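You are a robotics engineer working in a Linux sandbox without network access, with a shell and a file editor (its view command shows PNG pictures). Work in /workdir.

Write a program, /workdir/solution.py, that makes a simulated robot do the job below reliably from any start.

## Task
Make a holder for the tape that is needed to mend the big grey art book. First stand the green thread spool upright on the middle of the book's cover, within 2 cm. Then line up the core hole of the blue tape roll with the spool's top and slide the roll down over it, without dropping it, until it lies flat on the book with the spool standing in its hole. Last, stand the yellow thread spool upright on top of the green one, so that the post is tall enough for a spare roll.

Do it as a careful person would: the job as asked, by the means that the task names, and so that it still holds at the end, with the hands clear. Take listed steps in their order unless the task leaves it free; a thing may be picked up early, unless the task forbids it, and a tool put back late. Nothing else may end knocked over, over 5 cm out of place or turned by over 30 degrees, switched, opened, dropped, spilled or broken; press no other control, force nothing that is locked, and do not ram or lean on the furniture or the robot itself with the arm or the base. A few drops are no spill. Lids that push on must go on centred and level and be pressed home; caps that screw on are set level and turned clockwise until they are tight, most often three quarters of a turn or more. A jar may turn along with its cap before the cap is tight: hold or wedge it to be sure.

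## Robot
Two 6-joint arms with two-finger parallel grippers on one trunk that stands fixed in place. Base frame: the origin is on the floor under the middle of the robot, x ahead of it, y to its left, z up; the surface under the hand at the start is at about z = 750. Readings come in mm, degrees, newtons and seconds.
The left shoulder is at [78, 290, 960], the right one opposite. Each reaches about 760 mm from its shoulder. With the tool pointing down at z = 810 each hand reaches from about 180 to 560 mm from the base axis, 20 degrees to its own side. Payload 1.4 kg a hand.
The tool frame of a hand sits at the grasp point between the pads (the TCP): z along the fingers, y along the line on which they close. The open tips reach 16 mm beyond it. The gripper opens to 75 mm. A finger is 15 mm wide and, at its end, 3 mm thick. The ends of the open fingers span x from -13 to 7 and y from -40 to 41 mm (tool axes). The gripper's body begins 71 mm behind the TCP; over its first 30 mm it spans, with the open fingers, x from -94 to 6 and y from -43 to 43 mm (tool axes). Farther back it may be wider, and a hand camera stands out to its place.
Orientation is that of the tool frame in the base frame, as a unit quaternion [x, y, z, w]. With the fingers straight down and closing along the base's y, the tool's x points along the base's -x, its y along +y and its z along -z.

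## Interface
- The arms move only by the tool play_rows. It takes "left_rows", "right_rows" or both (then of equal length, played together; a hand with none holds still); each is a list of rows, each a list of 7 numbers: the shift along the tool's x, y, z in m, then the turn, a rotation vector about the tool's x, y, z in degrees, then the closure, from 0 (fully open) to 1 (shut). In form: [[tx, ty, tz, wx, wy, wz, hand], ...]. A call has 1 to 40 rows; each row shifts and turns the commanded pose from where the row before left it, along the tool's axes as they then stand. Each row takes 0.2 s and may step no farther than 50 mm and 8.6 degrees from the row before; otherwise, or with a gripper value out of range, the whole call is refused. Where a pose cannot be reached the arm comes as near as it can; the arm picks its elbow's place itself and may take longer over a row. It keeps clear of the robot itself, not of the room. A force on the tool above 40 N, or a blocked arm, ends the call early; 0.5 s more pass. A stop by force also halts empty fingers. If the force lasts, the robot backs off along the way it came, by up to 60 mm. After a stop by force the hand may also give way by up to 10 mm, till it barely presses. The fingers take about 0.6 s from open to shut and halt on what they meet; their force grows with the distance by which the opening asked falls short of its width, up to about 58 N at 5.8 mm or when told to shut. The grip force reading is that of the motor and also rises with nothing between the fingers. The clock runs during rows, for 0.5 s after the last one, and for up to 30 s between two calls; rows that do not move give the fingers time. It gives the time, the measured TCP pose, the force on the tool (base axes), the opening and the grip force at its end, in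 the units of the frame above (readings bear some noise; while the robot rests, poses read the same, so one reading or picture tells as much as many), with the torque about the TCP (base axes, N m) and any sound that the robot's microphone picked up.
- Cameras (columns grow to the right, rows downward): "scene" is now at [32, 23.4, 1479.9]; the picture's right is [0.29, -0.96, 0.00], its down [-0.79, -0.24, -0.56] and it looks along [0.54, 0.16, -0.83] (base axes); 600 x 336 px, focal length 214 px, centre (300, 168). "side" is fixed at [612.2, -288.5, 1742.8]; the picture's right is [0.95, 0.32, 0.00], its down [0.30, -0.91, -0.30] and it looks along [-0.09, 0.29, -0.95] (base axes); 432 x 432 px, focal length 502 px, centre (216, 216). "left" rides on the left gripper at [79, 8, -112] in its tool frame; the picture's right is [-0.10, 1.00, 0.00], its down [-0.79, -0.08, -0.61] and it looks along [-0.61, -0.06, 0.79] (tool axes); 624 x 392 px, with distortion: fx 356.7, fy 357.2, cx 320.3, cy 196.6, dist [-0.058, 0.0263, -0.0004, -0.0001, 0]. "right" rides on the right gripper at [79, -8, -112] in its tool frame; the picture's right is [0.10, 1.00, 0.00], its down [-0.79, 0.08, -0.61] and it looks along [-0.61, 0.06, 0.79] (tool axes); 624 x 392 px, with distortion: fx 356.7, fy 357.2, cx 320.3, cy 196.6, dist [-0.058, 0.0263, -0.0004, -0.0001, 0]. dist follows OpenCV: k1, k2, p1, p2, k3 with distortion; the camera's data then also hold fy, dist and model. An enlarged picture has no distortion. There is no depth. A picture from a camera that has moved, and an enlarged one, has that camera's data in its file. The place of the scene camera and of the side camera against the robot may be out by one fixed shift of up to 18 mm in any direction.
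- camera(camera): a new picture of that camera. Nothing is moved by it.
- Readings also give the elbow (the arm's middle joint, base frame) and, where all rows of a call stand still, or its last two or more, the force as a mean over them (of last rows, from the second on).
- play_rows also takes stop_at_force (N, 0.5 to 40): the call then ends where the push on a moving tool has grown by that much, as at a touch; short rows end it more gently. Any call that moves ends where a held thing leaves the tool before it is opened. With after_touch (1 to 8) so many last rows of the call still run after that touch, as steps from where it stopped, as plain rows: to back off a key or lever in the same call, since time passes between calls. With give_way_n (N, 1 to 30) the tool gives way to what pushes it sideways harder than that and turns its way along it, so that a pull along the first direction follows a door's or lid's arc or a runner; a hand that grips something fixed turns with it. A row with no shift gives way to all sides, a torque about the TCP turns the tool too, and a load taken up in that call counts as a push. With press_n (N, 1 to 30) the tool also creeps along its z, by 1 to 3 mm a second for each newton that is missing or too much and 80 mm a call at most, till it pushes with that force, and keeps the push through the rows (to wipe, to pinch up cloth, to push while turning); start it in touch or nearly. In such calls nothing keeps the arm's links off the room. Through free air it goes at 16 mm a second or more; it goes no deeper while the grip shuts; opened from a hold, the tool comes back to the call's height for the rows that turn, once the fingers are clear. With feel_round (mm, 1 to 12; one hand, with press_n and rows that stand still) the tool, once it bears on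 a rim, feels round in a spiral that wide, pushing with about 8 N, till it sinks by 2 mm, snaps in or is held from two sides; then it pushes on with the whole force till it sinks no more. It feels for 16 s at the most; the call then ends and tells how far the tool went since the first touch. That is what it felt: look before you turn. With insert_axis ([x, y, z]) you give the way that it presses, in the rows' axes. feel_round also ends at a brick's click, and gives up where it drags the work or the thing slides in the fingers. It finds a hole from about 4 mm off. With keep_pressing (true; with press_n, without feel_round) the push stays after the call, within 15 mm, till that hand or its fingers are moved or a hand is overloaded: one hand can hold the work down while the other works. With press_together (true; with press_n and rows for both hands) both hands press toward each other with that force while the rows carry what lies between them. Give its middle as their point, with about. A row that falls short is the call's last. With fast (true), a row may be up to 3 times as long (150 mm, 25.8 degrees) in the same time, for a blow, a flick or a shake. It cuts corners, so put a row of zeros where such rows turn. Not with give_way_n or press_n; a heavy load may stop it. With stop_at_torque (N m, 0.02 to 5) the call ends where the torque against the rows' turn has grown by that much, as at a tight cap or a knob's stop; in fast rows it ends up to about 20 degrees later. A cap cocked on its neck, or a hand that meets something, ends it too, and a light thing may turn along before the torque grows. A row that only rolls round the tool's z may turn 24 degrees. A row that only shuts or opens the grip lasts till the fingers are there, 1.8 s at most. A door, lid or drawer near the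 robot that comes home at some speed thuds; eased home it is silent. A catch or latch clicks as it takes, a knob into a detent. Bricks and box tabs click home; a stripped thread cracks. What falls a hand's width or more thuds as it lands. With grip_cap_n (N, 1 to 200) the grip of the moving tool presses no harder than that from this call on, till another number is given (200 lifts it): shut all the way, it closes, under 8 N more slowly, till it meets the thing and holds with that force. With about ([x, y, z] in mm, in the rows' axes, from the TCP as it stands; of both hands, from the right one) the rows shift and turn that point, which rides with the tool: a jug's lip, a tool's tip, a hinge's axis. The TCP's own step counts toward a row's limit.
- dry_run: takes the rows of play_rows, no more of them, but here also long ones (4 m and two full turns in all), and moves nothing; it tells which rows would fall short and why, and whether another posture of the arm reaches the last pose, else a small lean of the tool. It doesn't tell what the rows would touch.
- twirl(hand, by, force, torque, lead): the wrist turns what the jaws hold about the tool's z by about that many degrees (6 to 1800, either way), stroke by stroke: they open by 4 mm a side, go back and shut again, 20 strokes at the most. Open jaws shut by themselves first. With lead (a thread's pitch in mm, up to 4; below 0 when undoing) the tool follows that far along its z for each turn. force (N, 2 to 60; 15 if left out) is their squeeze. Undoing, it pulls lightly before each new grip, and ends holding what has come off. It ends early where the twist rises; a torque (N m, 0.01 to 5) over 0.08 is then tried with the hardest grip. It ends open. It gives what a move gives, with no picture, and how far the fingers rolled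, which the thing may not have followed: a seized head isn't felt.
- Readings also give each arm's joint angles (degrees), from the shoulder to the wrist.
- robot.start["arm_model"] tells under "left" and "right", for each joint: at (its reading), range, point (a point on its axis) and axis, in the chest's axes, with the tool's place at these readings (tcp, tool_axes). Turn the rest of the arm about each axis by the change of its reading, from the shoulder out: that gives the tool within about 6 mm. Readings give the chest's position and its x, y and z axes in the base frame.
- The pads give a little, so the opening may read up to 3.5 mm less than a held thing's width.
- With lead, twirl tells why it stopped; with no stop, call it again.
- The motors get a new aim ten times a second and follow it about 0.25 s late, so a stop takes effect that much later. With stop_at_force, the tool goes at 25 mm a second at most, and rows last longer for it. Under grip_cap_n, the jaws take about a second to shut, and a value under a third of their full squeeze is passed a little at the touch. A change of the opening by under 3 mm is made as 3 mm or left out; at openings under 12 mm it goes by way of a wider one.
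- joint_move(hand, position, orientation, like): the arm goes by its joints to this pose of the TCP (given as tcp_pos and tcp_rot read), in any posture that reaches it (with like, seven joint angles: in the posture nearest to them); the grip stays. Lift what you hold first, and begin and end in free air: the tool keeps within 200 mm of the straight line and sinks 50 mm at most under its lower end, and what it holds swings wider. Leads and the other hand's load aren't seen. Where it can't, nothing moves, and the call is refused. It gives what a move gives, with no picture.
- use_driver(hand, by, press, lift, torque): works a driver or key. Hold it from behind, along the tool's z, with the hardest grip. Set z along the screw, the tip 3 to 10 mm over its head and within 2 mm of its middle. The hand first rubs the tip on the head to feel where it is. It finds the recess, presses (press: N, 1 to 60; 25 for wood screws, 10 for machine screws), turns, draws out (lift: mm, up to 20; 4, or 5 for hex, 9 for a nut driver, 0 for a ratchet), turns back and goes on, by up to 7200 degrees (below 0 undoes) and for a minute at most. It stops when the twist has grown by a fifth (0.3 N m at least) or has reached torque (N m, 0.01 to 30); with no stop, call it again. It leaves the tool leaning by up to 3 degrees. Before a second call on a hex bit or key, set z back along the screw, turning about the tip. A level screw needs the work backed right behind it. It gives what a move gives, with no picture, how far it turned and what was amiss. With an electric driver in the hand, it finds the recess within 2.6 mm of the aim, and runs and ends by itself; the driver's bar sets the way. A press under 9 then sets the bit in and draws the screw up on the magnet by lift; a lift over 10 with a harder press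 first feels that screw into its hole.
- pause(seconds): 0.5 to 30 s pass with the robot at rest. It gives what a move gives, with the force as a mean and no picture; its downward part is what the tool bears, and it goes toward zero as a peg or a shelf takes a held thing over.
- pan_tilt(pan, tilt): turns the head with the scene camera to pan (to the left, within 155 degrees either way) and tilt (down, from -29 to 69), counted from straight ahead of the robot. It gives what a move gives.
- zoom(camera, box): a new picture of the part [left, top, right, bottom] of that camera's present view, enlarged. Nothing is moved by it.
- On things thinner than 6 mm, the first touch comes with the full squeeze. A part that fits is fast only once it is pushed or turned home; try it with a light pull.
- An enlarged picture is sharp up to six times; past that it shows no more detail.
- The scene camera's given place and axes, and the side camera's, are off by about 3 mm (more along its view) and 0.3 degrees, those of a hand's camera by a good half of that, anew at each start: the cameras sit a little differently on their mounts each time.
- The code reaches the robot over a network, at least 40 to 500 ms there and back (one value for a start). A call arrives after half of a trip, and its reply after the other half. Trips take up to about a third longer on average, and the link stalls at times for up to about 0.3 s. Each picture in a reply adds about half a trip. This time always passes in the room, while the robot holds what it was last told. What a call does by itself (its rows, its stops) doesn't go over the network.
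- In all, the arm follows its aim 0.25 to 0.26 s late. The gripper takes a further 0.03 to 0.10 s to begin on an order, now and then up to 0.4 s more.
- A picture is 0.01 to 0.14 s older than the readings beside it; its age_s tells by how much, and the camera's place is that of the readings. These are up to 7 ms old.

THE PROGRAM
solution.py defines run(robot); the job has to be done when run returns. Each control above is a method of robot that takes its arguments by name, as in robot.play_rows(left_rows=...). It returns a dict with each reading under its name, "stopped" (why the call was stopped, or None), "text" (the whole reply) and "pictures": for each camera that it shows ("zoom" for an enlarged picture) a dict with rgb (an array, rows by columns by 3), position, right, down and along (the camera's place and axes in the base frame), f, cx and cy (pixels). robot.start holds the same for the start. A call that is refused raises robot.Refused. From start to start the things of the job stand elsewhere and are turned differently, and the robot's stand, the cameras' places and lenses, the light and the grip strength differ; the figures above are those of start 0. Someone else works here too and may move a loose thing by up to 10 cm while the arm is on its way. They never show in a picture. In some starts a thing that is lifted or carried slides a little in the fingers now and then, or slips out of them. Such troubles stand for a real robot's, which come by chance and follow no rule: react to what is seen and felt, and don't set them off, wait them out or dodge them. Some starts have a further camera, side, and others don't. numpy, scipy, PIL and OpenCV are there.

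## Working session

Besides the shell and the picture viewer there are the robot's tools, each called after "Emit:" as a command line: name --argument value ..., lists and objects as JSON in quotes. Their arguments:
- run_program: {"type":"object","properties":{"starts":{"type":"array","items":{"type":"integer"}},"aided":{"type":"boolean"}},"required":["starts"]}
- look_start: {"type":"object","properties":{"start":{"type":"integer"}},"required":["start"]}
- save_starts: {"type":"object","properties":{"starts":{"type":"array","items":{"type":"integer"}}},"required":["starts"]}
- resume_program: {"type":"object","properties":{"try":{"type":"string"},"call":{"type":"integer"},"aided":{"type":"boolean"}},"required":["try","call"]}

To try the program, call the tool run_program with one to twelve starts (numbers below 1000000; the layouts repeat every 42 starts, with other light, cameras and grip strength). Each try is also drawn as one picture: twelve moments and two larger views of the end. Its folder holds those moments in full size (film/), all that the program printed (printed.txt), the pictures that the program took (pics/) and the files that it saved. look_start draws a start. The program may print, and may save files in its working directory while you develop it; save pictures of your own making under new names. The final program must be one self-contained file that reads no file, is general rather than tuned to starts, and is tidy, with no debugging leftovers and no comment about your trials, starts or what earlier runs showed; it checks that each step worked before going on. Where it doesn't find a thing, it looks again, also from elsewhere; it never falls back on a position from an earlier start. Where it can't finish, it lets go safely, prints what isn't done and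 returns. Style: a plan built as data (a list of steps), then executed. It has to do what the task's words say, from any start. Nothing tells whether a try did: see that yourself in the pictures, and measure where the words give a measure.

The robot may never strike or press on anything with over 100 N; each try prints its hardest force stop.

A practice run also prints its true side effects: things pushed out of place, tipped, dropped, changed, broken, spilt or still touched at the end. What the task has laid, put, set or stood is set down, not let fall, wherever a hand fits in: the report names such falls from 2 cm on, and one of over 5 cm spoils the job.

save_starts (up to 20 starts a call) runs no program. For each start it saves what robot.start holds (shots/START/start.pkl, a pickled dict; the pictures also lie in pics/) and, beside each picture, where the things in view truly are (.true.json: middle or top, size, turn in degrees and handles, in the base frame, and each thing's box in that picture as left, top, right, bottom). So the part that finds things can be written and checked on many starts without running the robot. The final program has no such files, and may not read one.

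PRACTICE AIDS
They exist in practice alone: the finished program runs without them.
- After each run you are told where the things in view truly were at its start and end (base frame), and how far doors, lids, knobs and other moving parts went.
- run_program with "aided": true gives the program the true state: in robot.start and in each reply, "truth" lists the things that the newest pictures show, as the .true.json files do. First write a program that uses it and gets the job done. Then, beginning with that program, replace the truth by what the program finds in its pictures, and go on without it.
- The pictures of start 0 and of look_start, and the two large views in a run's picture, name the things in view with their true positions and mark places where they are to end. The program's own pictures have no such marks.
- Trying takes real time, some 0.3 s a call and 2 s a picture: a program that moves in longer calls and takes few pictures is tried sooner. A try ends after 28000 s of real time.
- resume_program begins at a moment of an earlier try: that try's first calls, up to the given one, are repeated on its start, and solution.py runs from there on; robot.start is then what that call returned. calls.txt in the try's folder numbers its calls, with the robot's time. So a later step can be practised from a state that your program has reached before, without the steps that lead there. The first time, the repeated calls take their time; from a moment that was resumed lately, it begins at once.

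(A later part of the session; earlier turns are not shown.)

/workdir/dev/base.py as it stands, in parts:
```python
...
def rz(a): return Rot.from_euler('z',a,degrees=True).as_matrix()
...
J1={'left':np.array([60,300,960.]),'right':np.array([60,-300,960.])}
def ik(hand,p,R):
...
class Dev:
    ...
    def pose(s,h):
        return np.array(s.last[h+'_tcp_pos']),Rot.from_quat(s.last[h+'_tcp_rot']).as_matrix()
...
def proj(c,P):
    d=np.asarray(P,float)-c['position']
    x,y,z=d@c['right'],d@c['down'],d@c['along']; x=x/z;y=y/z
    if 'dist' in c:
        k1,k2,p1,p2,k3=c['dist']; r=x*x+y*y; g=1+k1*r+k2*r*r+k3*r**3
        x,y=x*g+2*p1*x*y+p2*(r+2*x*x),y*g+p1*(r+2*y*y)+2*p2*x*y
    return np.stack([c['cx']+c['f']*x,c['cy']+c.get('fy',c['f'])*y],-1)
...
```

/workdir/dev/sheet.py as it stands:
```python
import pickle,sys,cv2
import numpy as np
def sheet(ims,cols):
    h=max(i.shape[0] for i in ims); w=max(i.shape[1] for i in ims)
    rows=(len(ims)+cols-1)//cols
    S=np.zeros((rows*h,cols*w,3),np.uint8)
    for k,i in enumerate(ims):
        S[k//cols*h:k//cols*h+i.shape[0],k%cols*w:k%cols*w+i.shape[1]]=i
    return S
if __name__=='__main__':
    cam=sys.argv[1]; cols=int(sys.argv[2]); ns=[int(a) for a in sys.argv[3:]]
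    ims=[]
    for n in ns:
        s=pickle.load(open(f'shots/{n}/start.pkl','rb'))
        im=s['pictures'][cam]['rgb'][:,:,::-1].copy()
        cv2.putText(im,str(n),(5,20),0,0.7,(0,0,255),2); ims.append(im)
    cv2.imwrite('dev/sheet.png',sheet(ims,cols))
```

View /workdir/dev/sheet.png

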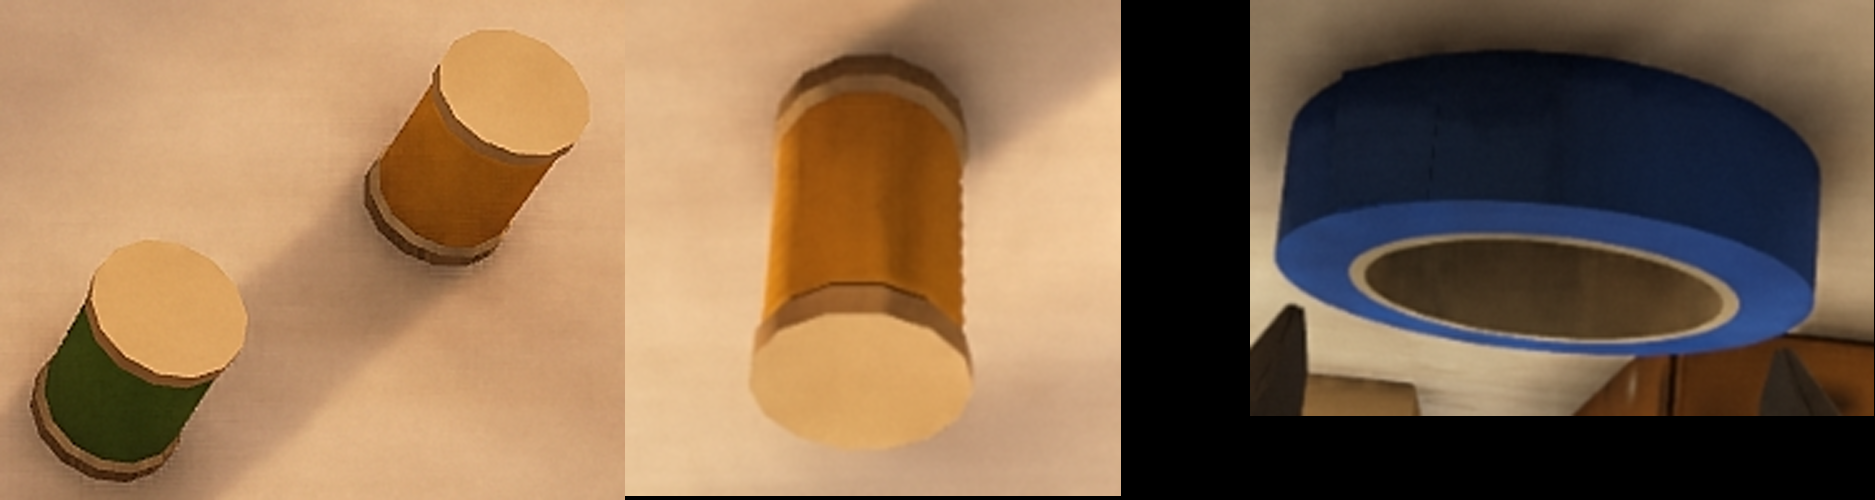

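```bash
cd /workdir && cat > dev/vis.py <<'E'
import cv2
import numpy as np
from scipy.ndimage import gaussian_filter1d
from scipy.optimize import least_squares
from scipy.spatial.transform import Rotation

UP = np.array([0.0, 0.0, 1.0])
TABLE_Z = 750.0
BOOK_SIZE = np.array([260.0, 300.0, 36.0])
SPOOL_R, SPOOL_H, THREAD_R, FLANGE_H = 17.0, 54.0, 15.6, 5.0
ROLL_R, ROLL_H, CORE_R, HOLE_R = 56.0, 25.0, 41.0, 38.0
CHROMA = {"green": (-0.08, -1.2), "yellow": (0.57, -1.5), "tape": (-0.38, 0.55)}
HEIGHT = {"green": SPOOL_H, "yellow": SPOOL_H, "tape": ROLL_H}
RADIUS = {"green": SPOOL_R, "yellow": SPOOL_R, "tape": ROLL_R}


def unit(v):
    return v / np.maximum(np.linalg.norm(v, axis=-1, keepdims=True), 1e-9)


def angle_between(a, b):
    return np.degrees(np.arccos(np.clip(unit(a) @ unit(b), -1, 1)))


def chroma(rgb):
    log = np.log(np.maximum(rgb, 0) + 4)
    return np.stack([log[..., 0] - log[..., 1], log[..., 2] - log[..., 1]], -1)


def colour_match(rgb, name):
    """How well colours fit a thing's colour, from 0 to 1."""
    a, b = np.moveaxis(chroma(rgb), -1, 0)
    ramp = lambda v, low, high: np.clip((v - low) / (high - low), 0, 1)
    if name == "tape":
        return ramp(b - a, 0.2, 0.55)
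    if name == "green":
        return ramp(-b, 0.5, 0.85) * ramp(-a - 0.3 * b, 0.1, 0.25)
    return ramp(-b, 0.8, 1.1) * ramp(a, 0.25, 0.4) * ramp(-a - 0.55 * b, -0.05, 0.1)


class View:
    """A picture with its camera's geometry."""

    def __init__(self, picture):
        self.rgb = picture["rgb"].astype(np.float32)
        self.origin = np.array(picture["position"], float)
        self.axes = np.array([picture[k] for k in ("right", "down", "along")], float)
        self.focal = np.array([picture["f"], picture.get("fy", picture["f"])], float)
        self.centre = np.array([picture["cx"], picture["cy"]], float) - 0.5
        self.size = np.array(self.rgb.shape[1::-1])
        if "dist" in picture:
            self.rgb = cv2.undistort(self.rgb, self.matrix(), np.array(picture["dist"], float))
        self.smooth = cv2.GaussianBlur(self.rgb, (0, 0), 0.8)

    def matrix(self):
        return np.array([[self.focal[0], 0, self.centre[0]], [0, self.focal[1], self.centre[1]], [0, 0, 1]])

    def project(self, points):
        local = (np.asarray(points, float) - self.origin) @ self.axes.T
        return self.centre + self.focal * local[..., :2] / np.maximum(local[..., 2:], 1.0)

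    def ray(self, pixel):
        return unit(np.append((np.asarray(pixel) - self.centre) / self.focal, 1) @ self.axes)

    def on_plane(self, pixel, z):
        ray = self.ray(pixel)
        return self.origin + ray * (z - self.origin[2]) / min(ray[2], -0.02)

    def shows(self, pixels, border=2):
        return np.all((pixels >= border) & (pixels <= self.size - 1 - border), -1)

    def sample(self, pixels):
        flat = np.clip(pixels, -1e4, 1e4).reshape(-1, pixels.shape[-2], 2).astype(np.float32)
        out = cv2.remap(self.smooth, flat, None, cv2.INTER_LINEAR, borderMode=cv2.BORDER_REPLICATE)
        return out.reshape(pixels.shape[:-1] + (3,))


def outline(name, centre, axis, eye):
    """Visible edges of a spool or the roll, seen from eye.

    Gives points in the thing's own axes, points just beside them on the coloured side, and
    which of the edges border the colour at all.
    """
    half = HEIGHT[name] / 2
    rise = (eye - centre) @ axis
    distance = max(np.linalg.norm(eye - centre - rise * axis), 1e-3)
    points, beside, coloured = [], [], []

    def arc(r, z, start, stop, count, dr=0.0, dz=0.0, colour=True):
        phi = np.linspace(start, stop, count)
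        ring = lambda r, z: np.stack([r * np.cos(phi), r * np.sin(phi), np.full(count, z)], -1)
        points.append(ring(r, z))
        beside.append(ring(r + dr, z + dz))
        coloured.append(np.full(count, colour))

    def flanks(r, low, high, count):
        phi = np.arccos(min(r / distance, 1))
        for side in (phi, -phi):
            line = lambda r: np.stack([np.full(count, r * np.cos(side)), np.full(count, r * np.sin(side)),
                                       np.linspace(low, high, count)], -1)
            points.append(line(r))
            beside.append(line(r - 1))
            coloured.append(np.full(count, True))

    if name == "tape":
        phi = np.arccos(min(ROLL_R / distance, 1))
        arc(ROLL_R, -half, -phi, phi, 30, dz=1)
        flanks(ROLL_R, 3 - half, half - 3, 4)
        if rise > half + 3:
            arc(ROLL_R, half, phi, 2 * np.pi - phi, 30, dr=-1)
            arc(CORE_R, half, 0, 2 * np.pi, 44, dr=1)
        else:
            arc(ROLL_R, half, -phi, phi, 30, dz=-1)
        arc(ROLL_R, half, -0.9 * phi, 0.9 * phi, 20, dz=-1, colour=False)
    else:
        end = half - FLANGE_H
        phi = 0.8 * np.arccos(min(SPOOL_R / distance, 1))
        hidden = lambda over: np.clip(7 * over / distance, 0, 20) + 2
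        flanks(THREAD_R, hidden(-rise - end) - end, end - hidden(rise - end), 16)
        arc(SPOOL_R if rise > end else THREAD_R, end, -0.8 * phi, 0.8 * phi, 14, dz=-1)
        arc(SPOOL_R if rise < -end else THREAD_R, -end, -phi, phi, 14, dz=1)
        for z in (half, -half):
            if rise * z > 0 and abs(rise) > half + 0.1 * distance:
                arc(SPOOL_R, z, 0, 2 * np.pi, 28, dr=-1, colour=False)
    return np.concatenate(points), np.concatenate(beside), np.concatenate(coloured)


def own_axes(centre, axis, eye):
    toward = unit(eye - centre - ((eye - centre) @ axis) * axis)
    return np.array([toward, np.cross(axis, toward), axis])


def edge_normals(view, points, beside, along):
    """Pixels of edge points, and unit vectors across the edge that lead away from beside."""
    pixels = view.project(points)
    tangent = unit(view.project(points + along) - pixels)
    normal = tangent[:, ::-1] * [1, -1]
    away = np.sum((pixels - view.project(beside)) * normal, -1)
    return pixels, normal * np.where(away < 0, -1, 1)[:, None]


def find_edges(view, pixels, normal, reach, name=None, coloured=None):
    """Offset along each normal to the best edge within reach, and that edge's strength."""
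    steps = np.arange(-reach - 3, reach + 3.01, 0.5)
    line = pixels[:, None] + steps[:, None] * normal[:, None]
    across = normal[:, None, ::-1] * [1, -1]
    profile = sum(view.sample(line + k * across) for k in (-1.5, 0, 1.5)) / 3
    strength = np.linalg.norm(np.gradient(profile, axis=1), axis=-1) / (profile.mean(-1) + 60)
    if name:
        match = gaussian_filter1d(colour_match(profile, name), 1, axis=1)
        gate = np.clip(np.roll(match, 5, 1) - 0.8 * np.roll(match, -5, 1), 0, 1)
        gated = np.sqrt(strength * 0.1) * gate
        strength = np.where(coloured[:, None], gated, strength)
    score = strength * view.shows(line) * (np.abs(steps) <= reach) * np.exp(-0.5 * (steps / reach) ** 2)
    best = np.clip(score.argmax(1), 1, len(steps) - 2)
    rows = np.arange(len(best))
    before, peak, after = (strength[rows, best + k] for k in (-1, 0, 1))
    shift = np.clip(0.5 * (before - after) / np.minimum(before - 2 * peak + after, -1e-9), -1, 1)
    return steps[best] + 0.5 * shift, peak * (score[rows, best] > 0)


def fit_thing(view, name, centre, axis, axis_slack, height=None):
    """Fits a spool or the roll to a picture's edges, starting from a rough pose.

    Gives its middle, its axis and the share of its visible outline that was found.
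    """
    centre, prior = np.array(centre, float), unit(np.array(axis, float))
    sideways = own_axes(centre, prior, view.origin)[:2]
    state = np.append(centre, [0.0, 0.0])
    axis_of = lambda s: unit(prior + s[3:] @ sideways)
    scale = view.focal[0] / np.linalg.norm(centre - view.origin)
    share = 0.0
    for millimetres in (9, 6, 4, 2.5, 1.5, 1):
        reach = max(millimetres * scale, 2)
        centre, axis = state[:3], axis_of(state)
        local, beside, coloured = outline(name, centre, axis, view.origin)
        frame = own_axes(centre, axis, view.origin)
        on_flank = np.abs(np.abs(local[:, 2]) - HEIGHT[name] / 2 + FLANGE_H * (name != "tape")) > 1e-6
        on_flank &= np.abs(local[:, 2]) < HEIGHT[name] / 2 - 1e-6
        along = np.where(on_flank[:, None], UP, unit(np.cross(UP, local)))
        pixels, normal = edge_normals(view, centre + local @ frame, centre + beside @ frame, along @ frame)
        offset, strength = find_edges(view, pixels, normal, reach, name, coloured)
        found = (strength > 0.012) & view.shows(pixels) & (coloured | (millimetres < 5))
        if found.sum() < 12:
            return centre, axis, 0.0
        target = pixels + offset[:, None] * normal
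        weight = np.where(coloured, 1.0, 0.7)

        def misses(s):
            moved = view.project(s[:3] + local @ own_axes(s[:3], axis_of(s), view.origin))
            return np.sum((moved - target) * normal, -1)

        def residuals(s):
            miss = misses(s)[found]
            soft = max(0.2 * reach, 0.5)
            robust = np.sign(miss) * soft * np.sqrt(np.log1p((miss / soft) ** 2)) * weight[found]
            priors = np.append(s[3:] / np.radians(axis_slack), 0 if height is None else (s[2] - height) / 1.0)
            return np.append(robust, priors * max(1.5, 0.5 * reach))

        state = least_squares(residuals, state, x_scale=[1, 1, 1, 0.02, 0.02], max_nfev=12).x
        seen = coloured & view.shows(pixels)
        share = np.sum(found & seen & (np.abs(misses(state)) < max(1.2, 0.7 * scale))) / max(seen.sum(), 0.7 * coloured.sum())
    return state[:3], axis_of(state), share


def blobs(view, name, least):
    """Centres, areas and pixel lists of the patches that have a thing's colour."""
    mask = (colour_match(cv2.GaussianBlur(view.rgb, (0, 0), 1.2), name) > 0.5).astype(np.uint8)
    mask = cv2.morphologyEx(mask, cv2.MORPH_OPEN, np.ones((3, 3), np.uint8))
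    count, labels, stats, centres = cv2.connectedComponentsWithStats(mask)
    return [(centres[k], stats[k, 4], np.argwhere(labels == k)[:, ::-1]) for k in range(1, count) if stats[k, 4] >= least]
E
cat > dev/t1.py <<'E'
import sys; sys.path.insert(0,'/workdir/dev')
from base import *
from sheet import sheet
import vis; from vis import *
import time
np.set_printoptions(precision=1,suppress=True,linewidth=200)
def draw(v,name,c,ax,im=None):
    im=v.rgb[:,:,::-1].astype(np.uint8).copy() if im is None else im
    l,b,col=outline(name,c,ax,v.origin)
    for (x,y),k in zip(v.project(c+l@own_axes(c,ax,v.origin)),col): cv2.circle(im,(int(x*4),int(y*4)),3,(0,0,255) if k else (255,0,255),-1,shift=2)
    return im
def cases(runs,tags):
  for run in runs:
    k=0
    for tag,cmd,r in pickle.load(open(f'/workdir/runs/{run}/log.pkl','rb')):
      if 'right_tcp_pos' in r: last=r
      if tag in tags and r['pictures']: yield run,tag,cmd,r,last
RUNS=['007_start%d'%n for n in(1,6,9,16,18,36)]
if __name__=='__main__':
  ims=[]
  for run,tag,cmd,r,last in cases(RUNS,('spoolfar','spoolnear','ringfar','ringnear')):
    v=View(r['pictures']['right']); p=np.array(last['right_tcp_pos'])
    T=[np.array(t['centre'],float) for t in r['truth'] if t['name']==('thread spool' if tag[0]=='s' else 'masking tape')]
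    t=min(T,key=lambda c:np.linalg.norm(c-p)); t[2]=777 if tag[0]=='s' else 762.5
    best=None;t0=time.time()
    for name in (('green','yellow') if tag[0]=='s' else ('tape',)):
      for cen,area,px in blobs(v,name,150):
        d=np.linalg.norm(cen-v.project(t))
        if best is None or d<best[0]: best=(d,name,cen)
    _,name,cen=best
    c0=v.origin+v.ray(cen)*np.linalg.norm(t-v.origin)
    c,ax,share=fit_thing(v,name,c0,UP,5)
    E=Rot.align_vectors([UP],[ax])[0]
    a=np.degrees(np.arctan2(p[1]+300,p[0]-60)); L=rz(-a)
    print(run[4:],'%9s'%tag,'%6s'%name,'share %.2f'%share,'raw',L@(c-t),'E',L@E.as_rotvec(degrees=True),'dp',L@(t-(p+E.apply(c-p))),'q',ik('right',*cmd['right'])[0][:4].round(),'%.2f'%(time.time()-t0))
    u=v.project(c).astype(int); im=draw(v,name,c,ax); im=cv2.getRectSubPix(im,(260,180),(float(u[0]),float(max(u[1],90)))); ims.append(im)
  cv2.imwrite('/workdir/dev/sheet.png',sheet(ims,6))
E
python3 dev/t1.py
```

```text
start1  spoolfar  green share 0.90 raw [ 2.4  0.9 -5.1] E [-0.5  1.1  0. ] dp [-0.4 -0.1  6.1] q [19. 44. 68. 58.] 0.07
start1 spoolnear  green share 0.93 raw [ 3.5  0.9 -2.3] E [-0.3  1.4  0. ] dp [-2.  -0.6  3. ] q [19. 39. 85. 31.] 0.06
start1  spoolfar yellow share 0.90 raw [ 2.3 -0.8 -5.2] E [-0.2  0.7  0. ] dp [-1.1  1.2  5.8] q [ 6. 31. 90. 49.] 0.05
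start1 spoolnear yellow share 0.93 raw [ 3.7 -1.2 -3.5] E [0.  0.7 0. ] dp [-2.9  1.2  3.8] q [  6.  27. 104.  24.] 0.06
start1   ringfar   tape share 1.00 raw [ 2.1  2.4 -3.9] E [ 0. -0.  0.] dp [-2.2 -2.4  3.9] q [10. 59. 42. 49.] 0.06
start1  ringnear   tape share 1.00 raw [ 2.1  0.3 -1.9] E [ 0.1 -0.2  0. ] dp [-2.4 -0.5  1.7] q [10. 68. 37. 34.] 0.05
start6  spoolfar  green share 0.90 raw [-0.3  1.5  0.3] E [-1.8  1.8  0. ] dp [3.5 1.6 1.2] q [15. 55. 49. 66.] 0.06
start6 spoolnear  green share 0.93 raw [ 0.4 -0.2  1.5] E [-1.4  2.2  0. ] dp [ 1.9  1.6 -0.8] q [15. 46. 72. 36.] 0.05
start6  spoolfar yellow share 0.93 raw [-1.5  2.5  0.4] E [-1.4  1.2  0. ] dp [ 3.6 -0.2  0.6] q [ 13.  11. 118.  42.] 0.06
start6 spoolnear yellow share 0.93 raw [-0.6  0.7  0.1] E [-1.3  1.6  0. ] dp [2.2 0.6 0.5] q [ 13.   9. 130.  16.] 0.06
start6   ringfar   tape share 0.98 raw [ 0.1  2.  -1.1] E [-1.4  0.6  0. ] dp [1.1 1.  2.2] q [-3. 33. 83. 53.] 0.05
start6  ringnear   tape share 0.19 raw [  1.   -0.6 -12. ] E [-1.8  3.   0. ] dp [ 3.4  3.3 14.5] q [ -3.  30. 104.  12.] 0.06
start9  spoolfar  green share 0.93 raw [ 3.5  0.9 -0.2] E [0.5 3.1 0. ] dp [ 2.  -1.8  2.8] q [21. 31. 90. 50.] 0.05
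start9 spoolnear  green share 0.90 raw [3.9 4.  1.7] E [-0.1  3.1  0. ] dp [-0.8 -3.9 -0.5] q [ 21.  27. 104.  23.] 0.05
start9  spoolfar yellow share 0.93 raw [ 4.9 -7.6 -3.4] E [1.  2.3 0. ] dp [-0.8  5.8  5.6] q [-14.  22. 103.  45.] 0.05
start9 spoolnear yellow share 0.97 raw [ 3.4 -3.8  1.2] E [0.4 2.6 0. ] dp [-0.7  3.4 -0.2] q [-14.  20. 115.  20.] 0.06
start9   ringfar   tape share 0.40 raw [4.7 0.6 1.4] E [-0.5 10.9  0. ] dp [20.4  0.6 18.3] q [-1. 61. 41. 40.] 0.06
start9  ringnear   tape share 0.25 raw [ 1.5  3.9 -3.8] E [-0.7 -6.6  0. ] dp [-7.6 -3.2 -3.1] q [-1. 69. 45. 16.] 0.06
start16  spoolfar  green share 0.90 raw [ 0.5 -3.8 -1.5] E [1.  1.1 0. ] dp [1.4 2.2 2.4] q [  4.   9. 120.  41.] 0.05
start16 spoolnear  green share 0.93 raw [ 0.3 -1.8 -0.7] E [0.6 1.5 0. ] dp [1.3 1.2 1.2] q [  5.   8. 133.  15.] 0.06
start16  spoolfar yellow share 0.93 raw [ 0.6 -4.6 -2.4] E [1.1 0.5 0. ] dp [0.3 2.7 3. ] q [-10.  21. 104.  45.] 0.05
start16 spoolnear yellow share 0.97 raw [ 0.3 -2.3 -0.5] E [0.9 1.2 0. ] dp [1.  1.4 0.9] q [ -9.  19. 117.  19.] 0.06
start16   ringfar   tape share 1.00 raw [ 0.3 -2.  -1.3] E [0.8 0.4 0. ] dp [0.6 0.2 2.1] q [-2. 59. 41. 57.] 0.06
start16  ringnear   tape share 0.33 raw [-1.1  0.4 -5.3] E [-1.  10.2  0. ] dp [16.8  1.1 12.2] q [-2. 66. 39. 40.] 0.06
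start18  spoolfar yellow share 0.00 raw [ -4.6 -12.6  -3.6] E [0. 0. 0.] dp [ 4.6 12.6  3.6] q [ 27.  13. 114.  42.] 0.01
start18 spoolnear  green share 0.93 raw [ 7.8 -4.9 -4. ] E [2.  1.1 0. ] dp [-6.6  2.7  4.6] q [ 27.  12. 128.  16.] 0.06
start18  spoolfar yellow share 0.93 raw [ 3.  -8.5 -2.4] E [2.3 0.2 0. ] dp [-2.6  4.5  2.9] q [ 32.  -1. 131.  40.] 0.06
start18 spoolnear yellow share 0.95 raw [ 6.6 -6.  -3.5] E [1.9 1.9 0. ] dp [-4.6  4.   4.5] q [ 32.  -3. 144.  14.] 0.06
start18   ringfar   tape share 1.00 raw [ 2.  -7.4 -8.4] E [ 2.9 -0.8  0. ] dp [-3.8  1.2  6.9] q [ -9.  12. 114.  44.] 0.05
start18  ringnear   tape share 0.34 raw [  4.3  -3.8 -11.7] E [0.6 7.6 0. ] dp [ 7.3  2.9 18.2] q [ -9.  11. 133.   0.] 0.07
start36  spoolfar  green share 0.90 raw [12.4  7.7  2.6] E [0.6 5.1 0. ] dp [-3.5 -8.8  2.4] q [14. 39. 76. 55.] 0.06
start36 spoolnear  green share 0.93 raw [9.1 4.7 7.2] E [1.4 5.9 0. ] dp [-3.8 -6.  -4.6] q [14. 35. 93. 27.] 0.06
start36  spoolfar yellow share 0.93 raw [12.4  3.4  5.1] E [1. 5. 0.] dp [-4.  -5.1  0.1] q [ 6. 56. 46. 62.] 0.05
start36 spoolnear yellow share 0.92 raw [8.5 1.2 7.5] E [1.4 5.7 0. ] dp [-3.2 -2.5 -5. ] q [ 6. 55. 57. 43.] 0.06
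start36   ringfar   tape share 0.34 raw [14.4  8.5 13.1] E [ 0.4 12.4  0. ] dp [12.5 -9.4 10.7] q [20. 59. 46. 35.] 0.06
start36  ringnear   tape share 0.21 raw [10.1  7.8  3.5] E [ 3.8 -5.5  0. ] dp [-15.8 -11.8 -10.4] q [21. 70. 42. 17.] 0.06
```

View /workdir/dev/sheet.png

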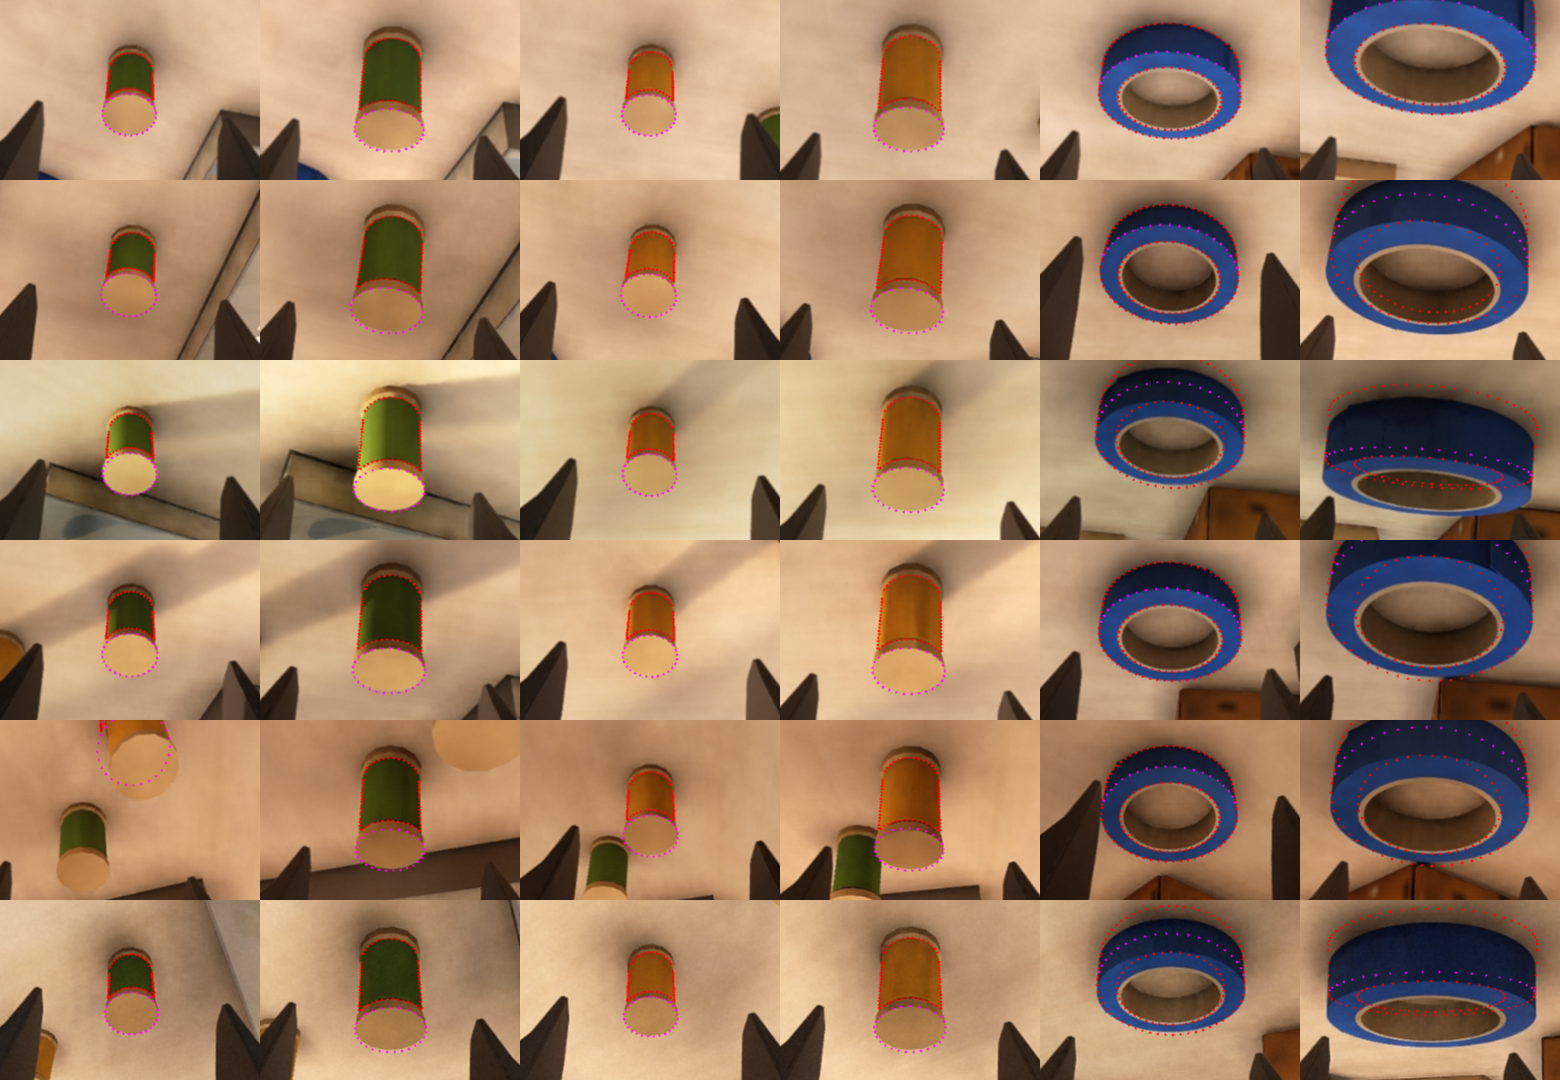

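```bash
cd /workdir && python3 - <<'E'
s=open('dev/vis.py').read()
i=s.index('def blobs(')
s=s[:i]+'''def colour_probes(name):
    """Points in a thing's own axes that should show its colour, and points that should not."""
    def rings(radii, heights, degrees):
        phi = np.radians(degrees)
        return [(r * np.cos(p), r * np.sin(p), z) for r in radii for z in heights for p in phi]

    if name == "tape":
        near, around = np.linspace(-70, 70, 7), np.arange(0, 360, 24)
        inside = rings((44, 53), [12.5], around) + rings([56], (-9, 0), near)
        outside = rings([36], [12.5], around) + rings([63], [12.5], np.arange(95, 270, 21))
        outside += rings([58], [-17], near)
    else:
        inside = rings([THREAD_R], (-18, -6, 6, 16), (-58, -25, 0, 25, 58))
        outside = rings((20, 23), (-15, 0, 15), (-85, 85)) + rings([SPOOL_R], (-26, 26), (-40, -15, 15, 40))
        outside += rings([6], [27], (0, 120, 240))
    return np.array(inside), np.array(outside)


def search_thing(view, name, centres, axes, keep=4):
    """Of the given places and axes, the few distinct ones where the picture best shows the thing."""
    match = colour_match(view.smooth, name)

    def read(points):
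        pixels = view.project(points)
        column, row = np.moveaxis(np.clip(np.rint(pixels), 0, view.size - 1).astype(int), -1, 0)
        return match[row, column] * view.shows(pixels, 0)

    inside, outside = colour_probes(name)
    scores, poses = [], []
    for axis in axes:
        offset = view.origin - centres
        toward = unit(offset - (offset @ axis)[:, None] * axis)
        frames = np.stack([toward, np.cross(axis, toward), np.broadcast_to(axis, toward.shape)], 1)
        likely = read(centres[:, None] + inside[::6] @ frames).mean(1) > 0.3
        places, frames = centres[likely], frames[likely]
        scores.append(read(places[:, None] + inside @ frames).mean(1) - read(places[:, None] + outside @ frames).mean(1))
        poses.append(np.hstack([places, frames[:, 2]]))
    scores, poses = np.concatenate(scores), np.concatenate(poses)
    best = []
    while len(best) < keep and len(scores) and scores.max() > 0.3:
        pose = poses[scores.argmax()]
        best.append((pose[:3], pose[3:], scores.max()))
        apart = np.linalg.norm(np.cross(poses[:, :3] - pose[:3], unit(pose[:3] - view.origin)), axis=1) > 14
        apart |= np.abs(poses[:, 3:] @ pose[3:]) < 0.7
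        scores, poses = scores[apart], poses[apart]
    return best


def grid(centre, across, up, step=4.0):
    """Places around centre, within across sideways and up in height."""
    side = np.arange(-(across // step), across // step + 1) * step
    height = np.arange(-(up // step), up // step + 1) * step
    return centre + np.stack(np.meshgrid(side, side, height), -1).reshape(-1, 3)
'''
open('dev/vis.py','w').write(s)
E
cat > dev/t2.py <<'E'
from t1 import *
res={}
def resid(v,name,c,ax):
    l,b,col=outline(name,c,ax,v.origin); fr=own_axes(c,ax,v.origin)
    fl=(np.abs(np.abs(l[:,2])-HEIGHT[name]/2+vis.FLANGE_H*(name!='tape'))>1e-6)&(np.abs(l[:,2])<HEIGHT[name]/2-1e-6)
    al=np.where(fl[:,None],UP,unit(np.cross(UP,l)))
    px,n=edge_normals(v,c+l@fr,c+b@fr,al@fr); off,st=find_edges(v,px,n,2.5,name,col)
    sc=v.focal[0]/np.linalg.norm(c-v.origin)
    for i in np.nonzero(st>0.012)[0]:
        key=(name,'flank' if fl[i] else 'r%.0f z%.0f %s'%(np.hypot(*l[i,:2]),l[i,2],'near' if l[i,0]>.6*np.hypot(*l[i,:2]) else 'far' if l[i,0]<-.6*np.hypot(*l[i,:2]) else 'side'))
        res.setdefault(key,[]).append(off[i]/sc)
for run,tag,cmd,r,last in cases(RUNS,('spoolfar','spoolnear','ringfar','ringnear')):
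    v=View(r['pictures']['right']); p=np.array(last['right_tcp_pos'])
    T=[np.array(t['centre'],float) for t in r['truth'] if t['name']==('thread spool' if tag[0]=='s' else 'masking tape')]
    t=min(T,key=lambda c:np.linalg.norm((c-p)[:2]-unit((p-J1['right'])[:2])*40)); t[2]=777 if tag[0]=='s' else 762.5
    best=[];t0=time.time()
    for name in (('green','yellow') if tag[0]=='s' else ('tape',)):
      for c0,a0,sc in search_thing(v,name,grid(t,40,20),[UP],2):
        c,ax,share=fit_thing(v,name,c0,a0,5); best.append((share,name,c,ax,sc))
    share,name,c,ax,sc=max(best,key=lambda b:b[0]); resid(v,name,c,ax)
    E=Rot.align_vectors([UP],[ax])[0]
    a=np.degrees(np.arctan2(p[1]+300,p[0]-60)); L=rz(-a)
    if len(sys.argv)>1: print(run[4:],'%9s'%tag,'%6s'%name,'%.2f %.2f'%(sc,share),'E',(L@E.as_rotvec(degrees=True))[:2],'dp',L@(t-(p+E.apply(c-p))),'%.2f'%(time.time()-t0))
    elif share<.85: print(run,tag,share)
for k in sorted(res): print(k,len(res[k]),'%.2f +- %.2f'%(np.median(res[k]),np.std(res[k])))
E
cd dev && python3 t2.py
```

```text
('green', 'flank') 350 0.10 +- 0.15
('green', 'r16 z-22 near') 120 -0.07 +- 0.08
('green', 'r16 z-22 side') 48 -0.07 +- 0.11
('green', 'r17 z22 near') 145 -0.04 +- 0.13
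('green', 'r17 z22 side') 1 0.60 +- 0.00
('green', 'r17 z27 far') 95 -0.71 +- 0.36
('green', 'r17 z27 near') 94 -0.15 +- 0.27
('green', 'r17 z27 side') 143 -0.14 +- 0.56
('tape', 'flank') 96 -0.05 +- 0.16
('tape', 'r41 z12 far') 144 -0.35 +- 0.24
('tape', 'r41 z12 near') 168 -0.14 +- 0.13
('tape', 'r41 z12 side') 216 -0.47 +- 0.16
('tape', 'r56 z-12 near') 194 -0.13 +- 0.24
('tape', 'r56 z-12 side') 87 -0.12 +- 0.12
('tape', 'r56 z12 far') 168 -0.30 +- 0.16
('tape', 'r56 z12 near') 180 -0.01 +- 0.22
('tape', 'r56 z12 side') 250 -0.10 +- 0.43
('yellow', 'flank') 364 0.10 +- 0.12
('yellow', 'r16 z-22 near') 120 -0.05 +- 0.10
('yellow', 'r16 z-22 side') 48 -0.09 +- 0.13
('yellow', 'r17 z22 near') 145 0.04 +- 0.24
('yellow', 'r17 z22 side') 2 1.51 +- 0.41
('yellow', 'r17 z27 far') 96 -0.82 +- 0.34
('yellow', 'r17 z27 near') 96 0.05 +- 0.33
('yellow', 'r17 z27 side') 144 -0.13 +- 0.57
```

```bash
cd /workdir; ls; ls dev; cat dev/base.py
```

```text
dev
pics
runs
shots
solution.py
start0
base.py
cs.py
exp1.py
exp2.py
exp3.py
exp4.py
jl.py
lay.py
list.py
reach.py
s1.png
sheet.png
sheet.py
t1.py
t2.py
vis.py
import numpy as np, pickle, time
from scipy.spatial.transform import Rotation as Rot
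def rz(a): return Rot.from_euler('z',a,degrees=True).as_matrix()
def ry(a): return Rot.from_euler('y',a,degrees=True).as_matrix()
def rx(a): return Rot.from_euler('x',a,degrees=True).as_matrix()
DOWN=np.diag([-1.,1,-1])
def ori(head,pitch,roll=0):
    return rz(head)@ry(-pitch)@DOWN@rz(roll)
J1={'left':np.array([60,300,960.]),'right':np.array([60,-300,960.])}
def ik(hand,p,R):
    W=p-166.6*R[:,2]-44*R[:,0]-J1[hand]
    a=np.degrees(np.arctan2(W[1],W[0]))
    Ra=rz(-a)@R; z=Ra[:,2]
    t5=np.arctan2(z[0],-z[2]); t6=np.arcsin(z[1])
    r=np.hypot(W[0],W[1])-20-73.8*np.sin(t5); h=W[2]+73.8*np.cos(t5)
    d=np.hypot(r,h)
    L=(ry(-np.degrees(t5))@rx(np.degrees(t6))@DOWN).T@Ra
    q7=np.degrees(np.arctan2(L[1,0],L[0,0]))
    c=np.clip((d*d-264**2-252.2**2)/(2*264*252.2),-1,1); e=np.arccos(c)
    q2=np.degrees(np.arctan2(r,h)-np.arctan2(252.2*np.sin(e),264+252.2*np.cos(e)))
    q4=np.degrees(e)+13.77
    return np.array([a,q2,q4,180-np.degrees(t5)-q2-q4,np.degrees(t6),q7]),d
class Dev:
    def __init__(s,robot):
        s.r=robot; s.last=robot.start; s.log=[]
        s.cmd={h:s.pose(h) for h in ('left','right')}; s.grip={'left':0.,'right':0.}
    def pose(s,h):
        return np.array(s.last[h+'_tcp_pos']),Rot.from_quat(s.last[h+'_tcp_rot']).as_matrix()
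    def rows(s,h,p,R,step=35,turn=7,n=None):
        p0,R0=s.cmd[h]; p=np.array(p,float)
        w=Rot.from_matrix(R0.T@R).as_rotvec(degrees=True)
        n=n or int(max(1,np.ceil(np.linalg.norm(p-p0)/step),np.ceil(np.linalg.norm(w)/turn)))
        out=[]
        for i in range(n):
            Ri=R0@Rot.from_rotvec(w*i/n,degrees=True).as_matrix()
            out.append([*map(float,Ri.T@(p-p0)/n/1000),*map(float,w/n),s.grip[h]])
        s.cmd[h]=(p,R)
        return out
    def note(s,tag,res):
        if 'left_tcp_pos' in res: s.last=res
        s.log.append((tag,{h:s.cmd[h] for h in s.cmd},res)); return res
    def go(s,h,p,R,tag='',step=35,hold=0,**kw):
        rows=s.rows(h,p,R,step)+[[0,0,0,0,0,0,s.grip[h]]]*hold
        while rows:
            res=s.note(tag,s.r.play_rows(**{h+'_rows':rows[:40]},**kw)); rows=rows[40:]
        s.show(h,tag); return res
    def show(s,h,tag=''):
        p,R=s.pose(h); pc,Rc=s.cmd[h]
        print(tag,h,'cmd',pc.round(1),'err',(p-pc).round(1),'rot',Rot.from_matrix(R@Rc.T).as_rotvec(degrees=True).round(1),'F',s.last[h+'_force'],'w',s.last[h+'_grip_width'],s.last[h+'_finger_force'],'stop',s.last['stopped'])
    def save(s,name='log.pkl'):
        pickle.dump(s.log,open(name,'wb'))
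def proj(c,P):
    d=np.asarray(P,float)-c['position']
    x,y,z=d@c['right'],d@c['down'],d@c['along']; x=x/z;y=y/z
    if 'dist' in c:
        k1,k2,p1,p2,k3=c['dist']; r=x*x+y*y; g=1+k1*r+k2*r*r+k3*r**3
        x,y=x*g+2*p1*x*y+p2*(r+2*x*x),y*g+p1*(r+2*y*y)+2*p2*x*y
    return np.stack([c['cx']+c['f']*x,c['cy']+c.get('fy',c['f'])*y],-1)
def cyl_path(h,p0,R0,p1,R1,step=30,turn=6):
    def pol(p,R):
        d=p-J1[h]; a=np.degrees(np.arctan2(d[1],d[0])); return np.array([a,np.hypot(d[0],d[1]),d[2]]),rz(-a)@R
    c0,L0=pol(p0,R0); c1,L1=pol(p1,R1)
    w=Rot.from_matrix(L0.T@L1).as_rotvec(degrees=True)
    dist=np.linalg.norm([np.radians(c1[0]-c0[0])*max(c0[1],c1[1]),*(c1-c0)[1:]])
    n=int(max(1,np.ceil(dist/step),np.ceil((np.linalg.norm(w)+abs(c1[0]-c0[0]))/turn)))
    out=[]
    for t in np.arange(1,n+1)/n:
        c=c0+t*(c1-c0); out.append((J1[h]+rz(c[0])@[c[1],0,c[2]],rz(c[0])@L0@Rot.from_rotvec(w*t,degrees=True).as_matrix()))
    return out
def swing(d,h,p,R,tag='',hold=1,step=30,quiet=False,**kw):
    rows=[]
    for pi,Ri in cyl_path(h,*d.cmd[h],np.array(p,float),R,step): rows+=d.rows(h,pi,Ri,n=1)
    rows+=[[0,0,0,0,0,0,d.grip[h]]]*hold
    while rows:
        res=d.note(tag,d.r.play_rows(**{h+'_rows':rows[:40]},**kw)); rows=rows[40:]
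        for k in res:
            if 'reach' in k or 'short' in k: print('!!',k,res[k])
    if not quiet: d.show(h,tag)
def settle(d,h,p,R,n=4,tol=1.0):
    errs=[]
    for k in range(n):
        pm,Rm=d.pose(h); e=p-pm; errs.append(e.round(1).tolist())
        if np.linalg.norm(e)<tol: break
        pc,Rc=d.cmd[h]
        swing(d,h,pc+e,R,'settle',quiet=True)
    print('   settle',errs,(p-d.pose(h)[0]).round(1))
def pose_at(h,c,back,z,pmin=10,yaw=0):
    v=np.array(c,float)-J1[h]; a=np.degrees(np.arctan2(v[1],v[0])); r=np.hypot(v[0],v[1])-back
    while True:
        p=J1[h]+rz(a)@[r,0,z-960]
        for pt in range(pmin,53,2):
            if ik(h,p,ori(a+yaw,pt))[1]<503: return p,ori(a+yaw,pt)
        r-=10
def fk(h,q):
    a,q2,q4,q5,t6,q7=q
    t5=180-q2-q4-q5; s=np.radians([q2,q2+q4-13.77,t5])
    r=20+264*np.sin(s[0])+252.2*np.sin(s[1])+73.8*np.sin(s[2]); z=264*np.cos(s[0])+252.2*np.cos(s[1])-73.8*np.cos(s[2])
    R=rz(a)@ry(-t5)@rx(t6)@DOWN@rz(q7)
    return J1[h]+rz(a)@[r,0,z]+166.6*R[:,2]+44*R[:,0],R
def jac(h,q):
    p,R=fk(h,q); J=[]
    for j in range(6):
        dq=np.zeros(6); dq[j]=1e-3; p1,R1=fk(h,q+dq)
        J.append(np.r_[(p1-p)/1000,Rot.from_matrix(R1@R.T).as_rotvec()]/np.radians(1e-3))
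    return np.array(J)
```

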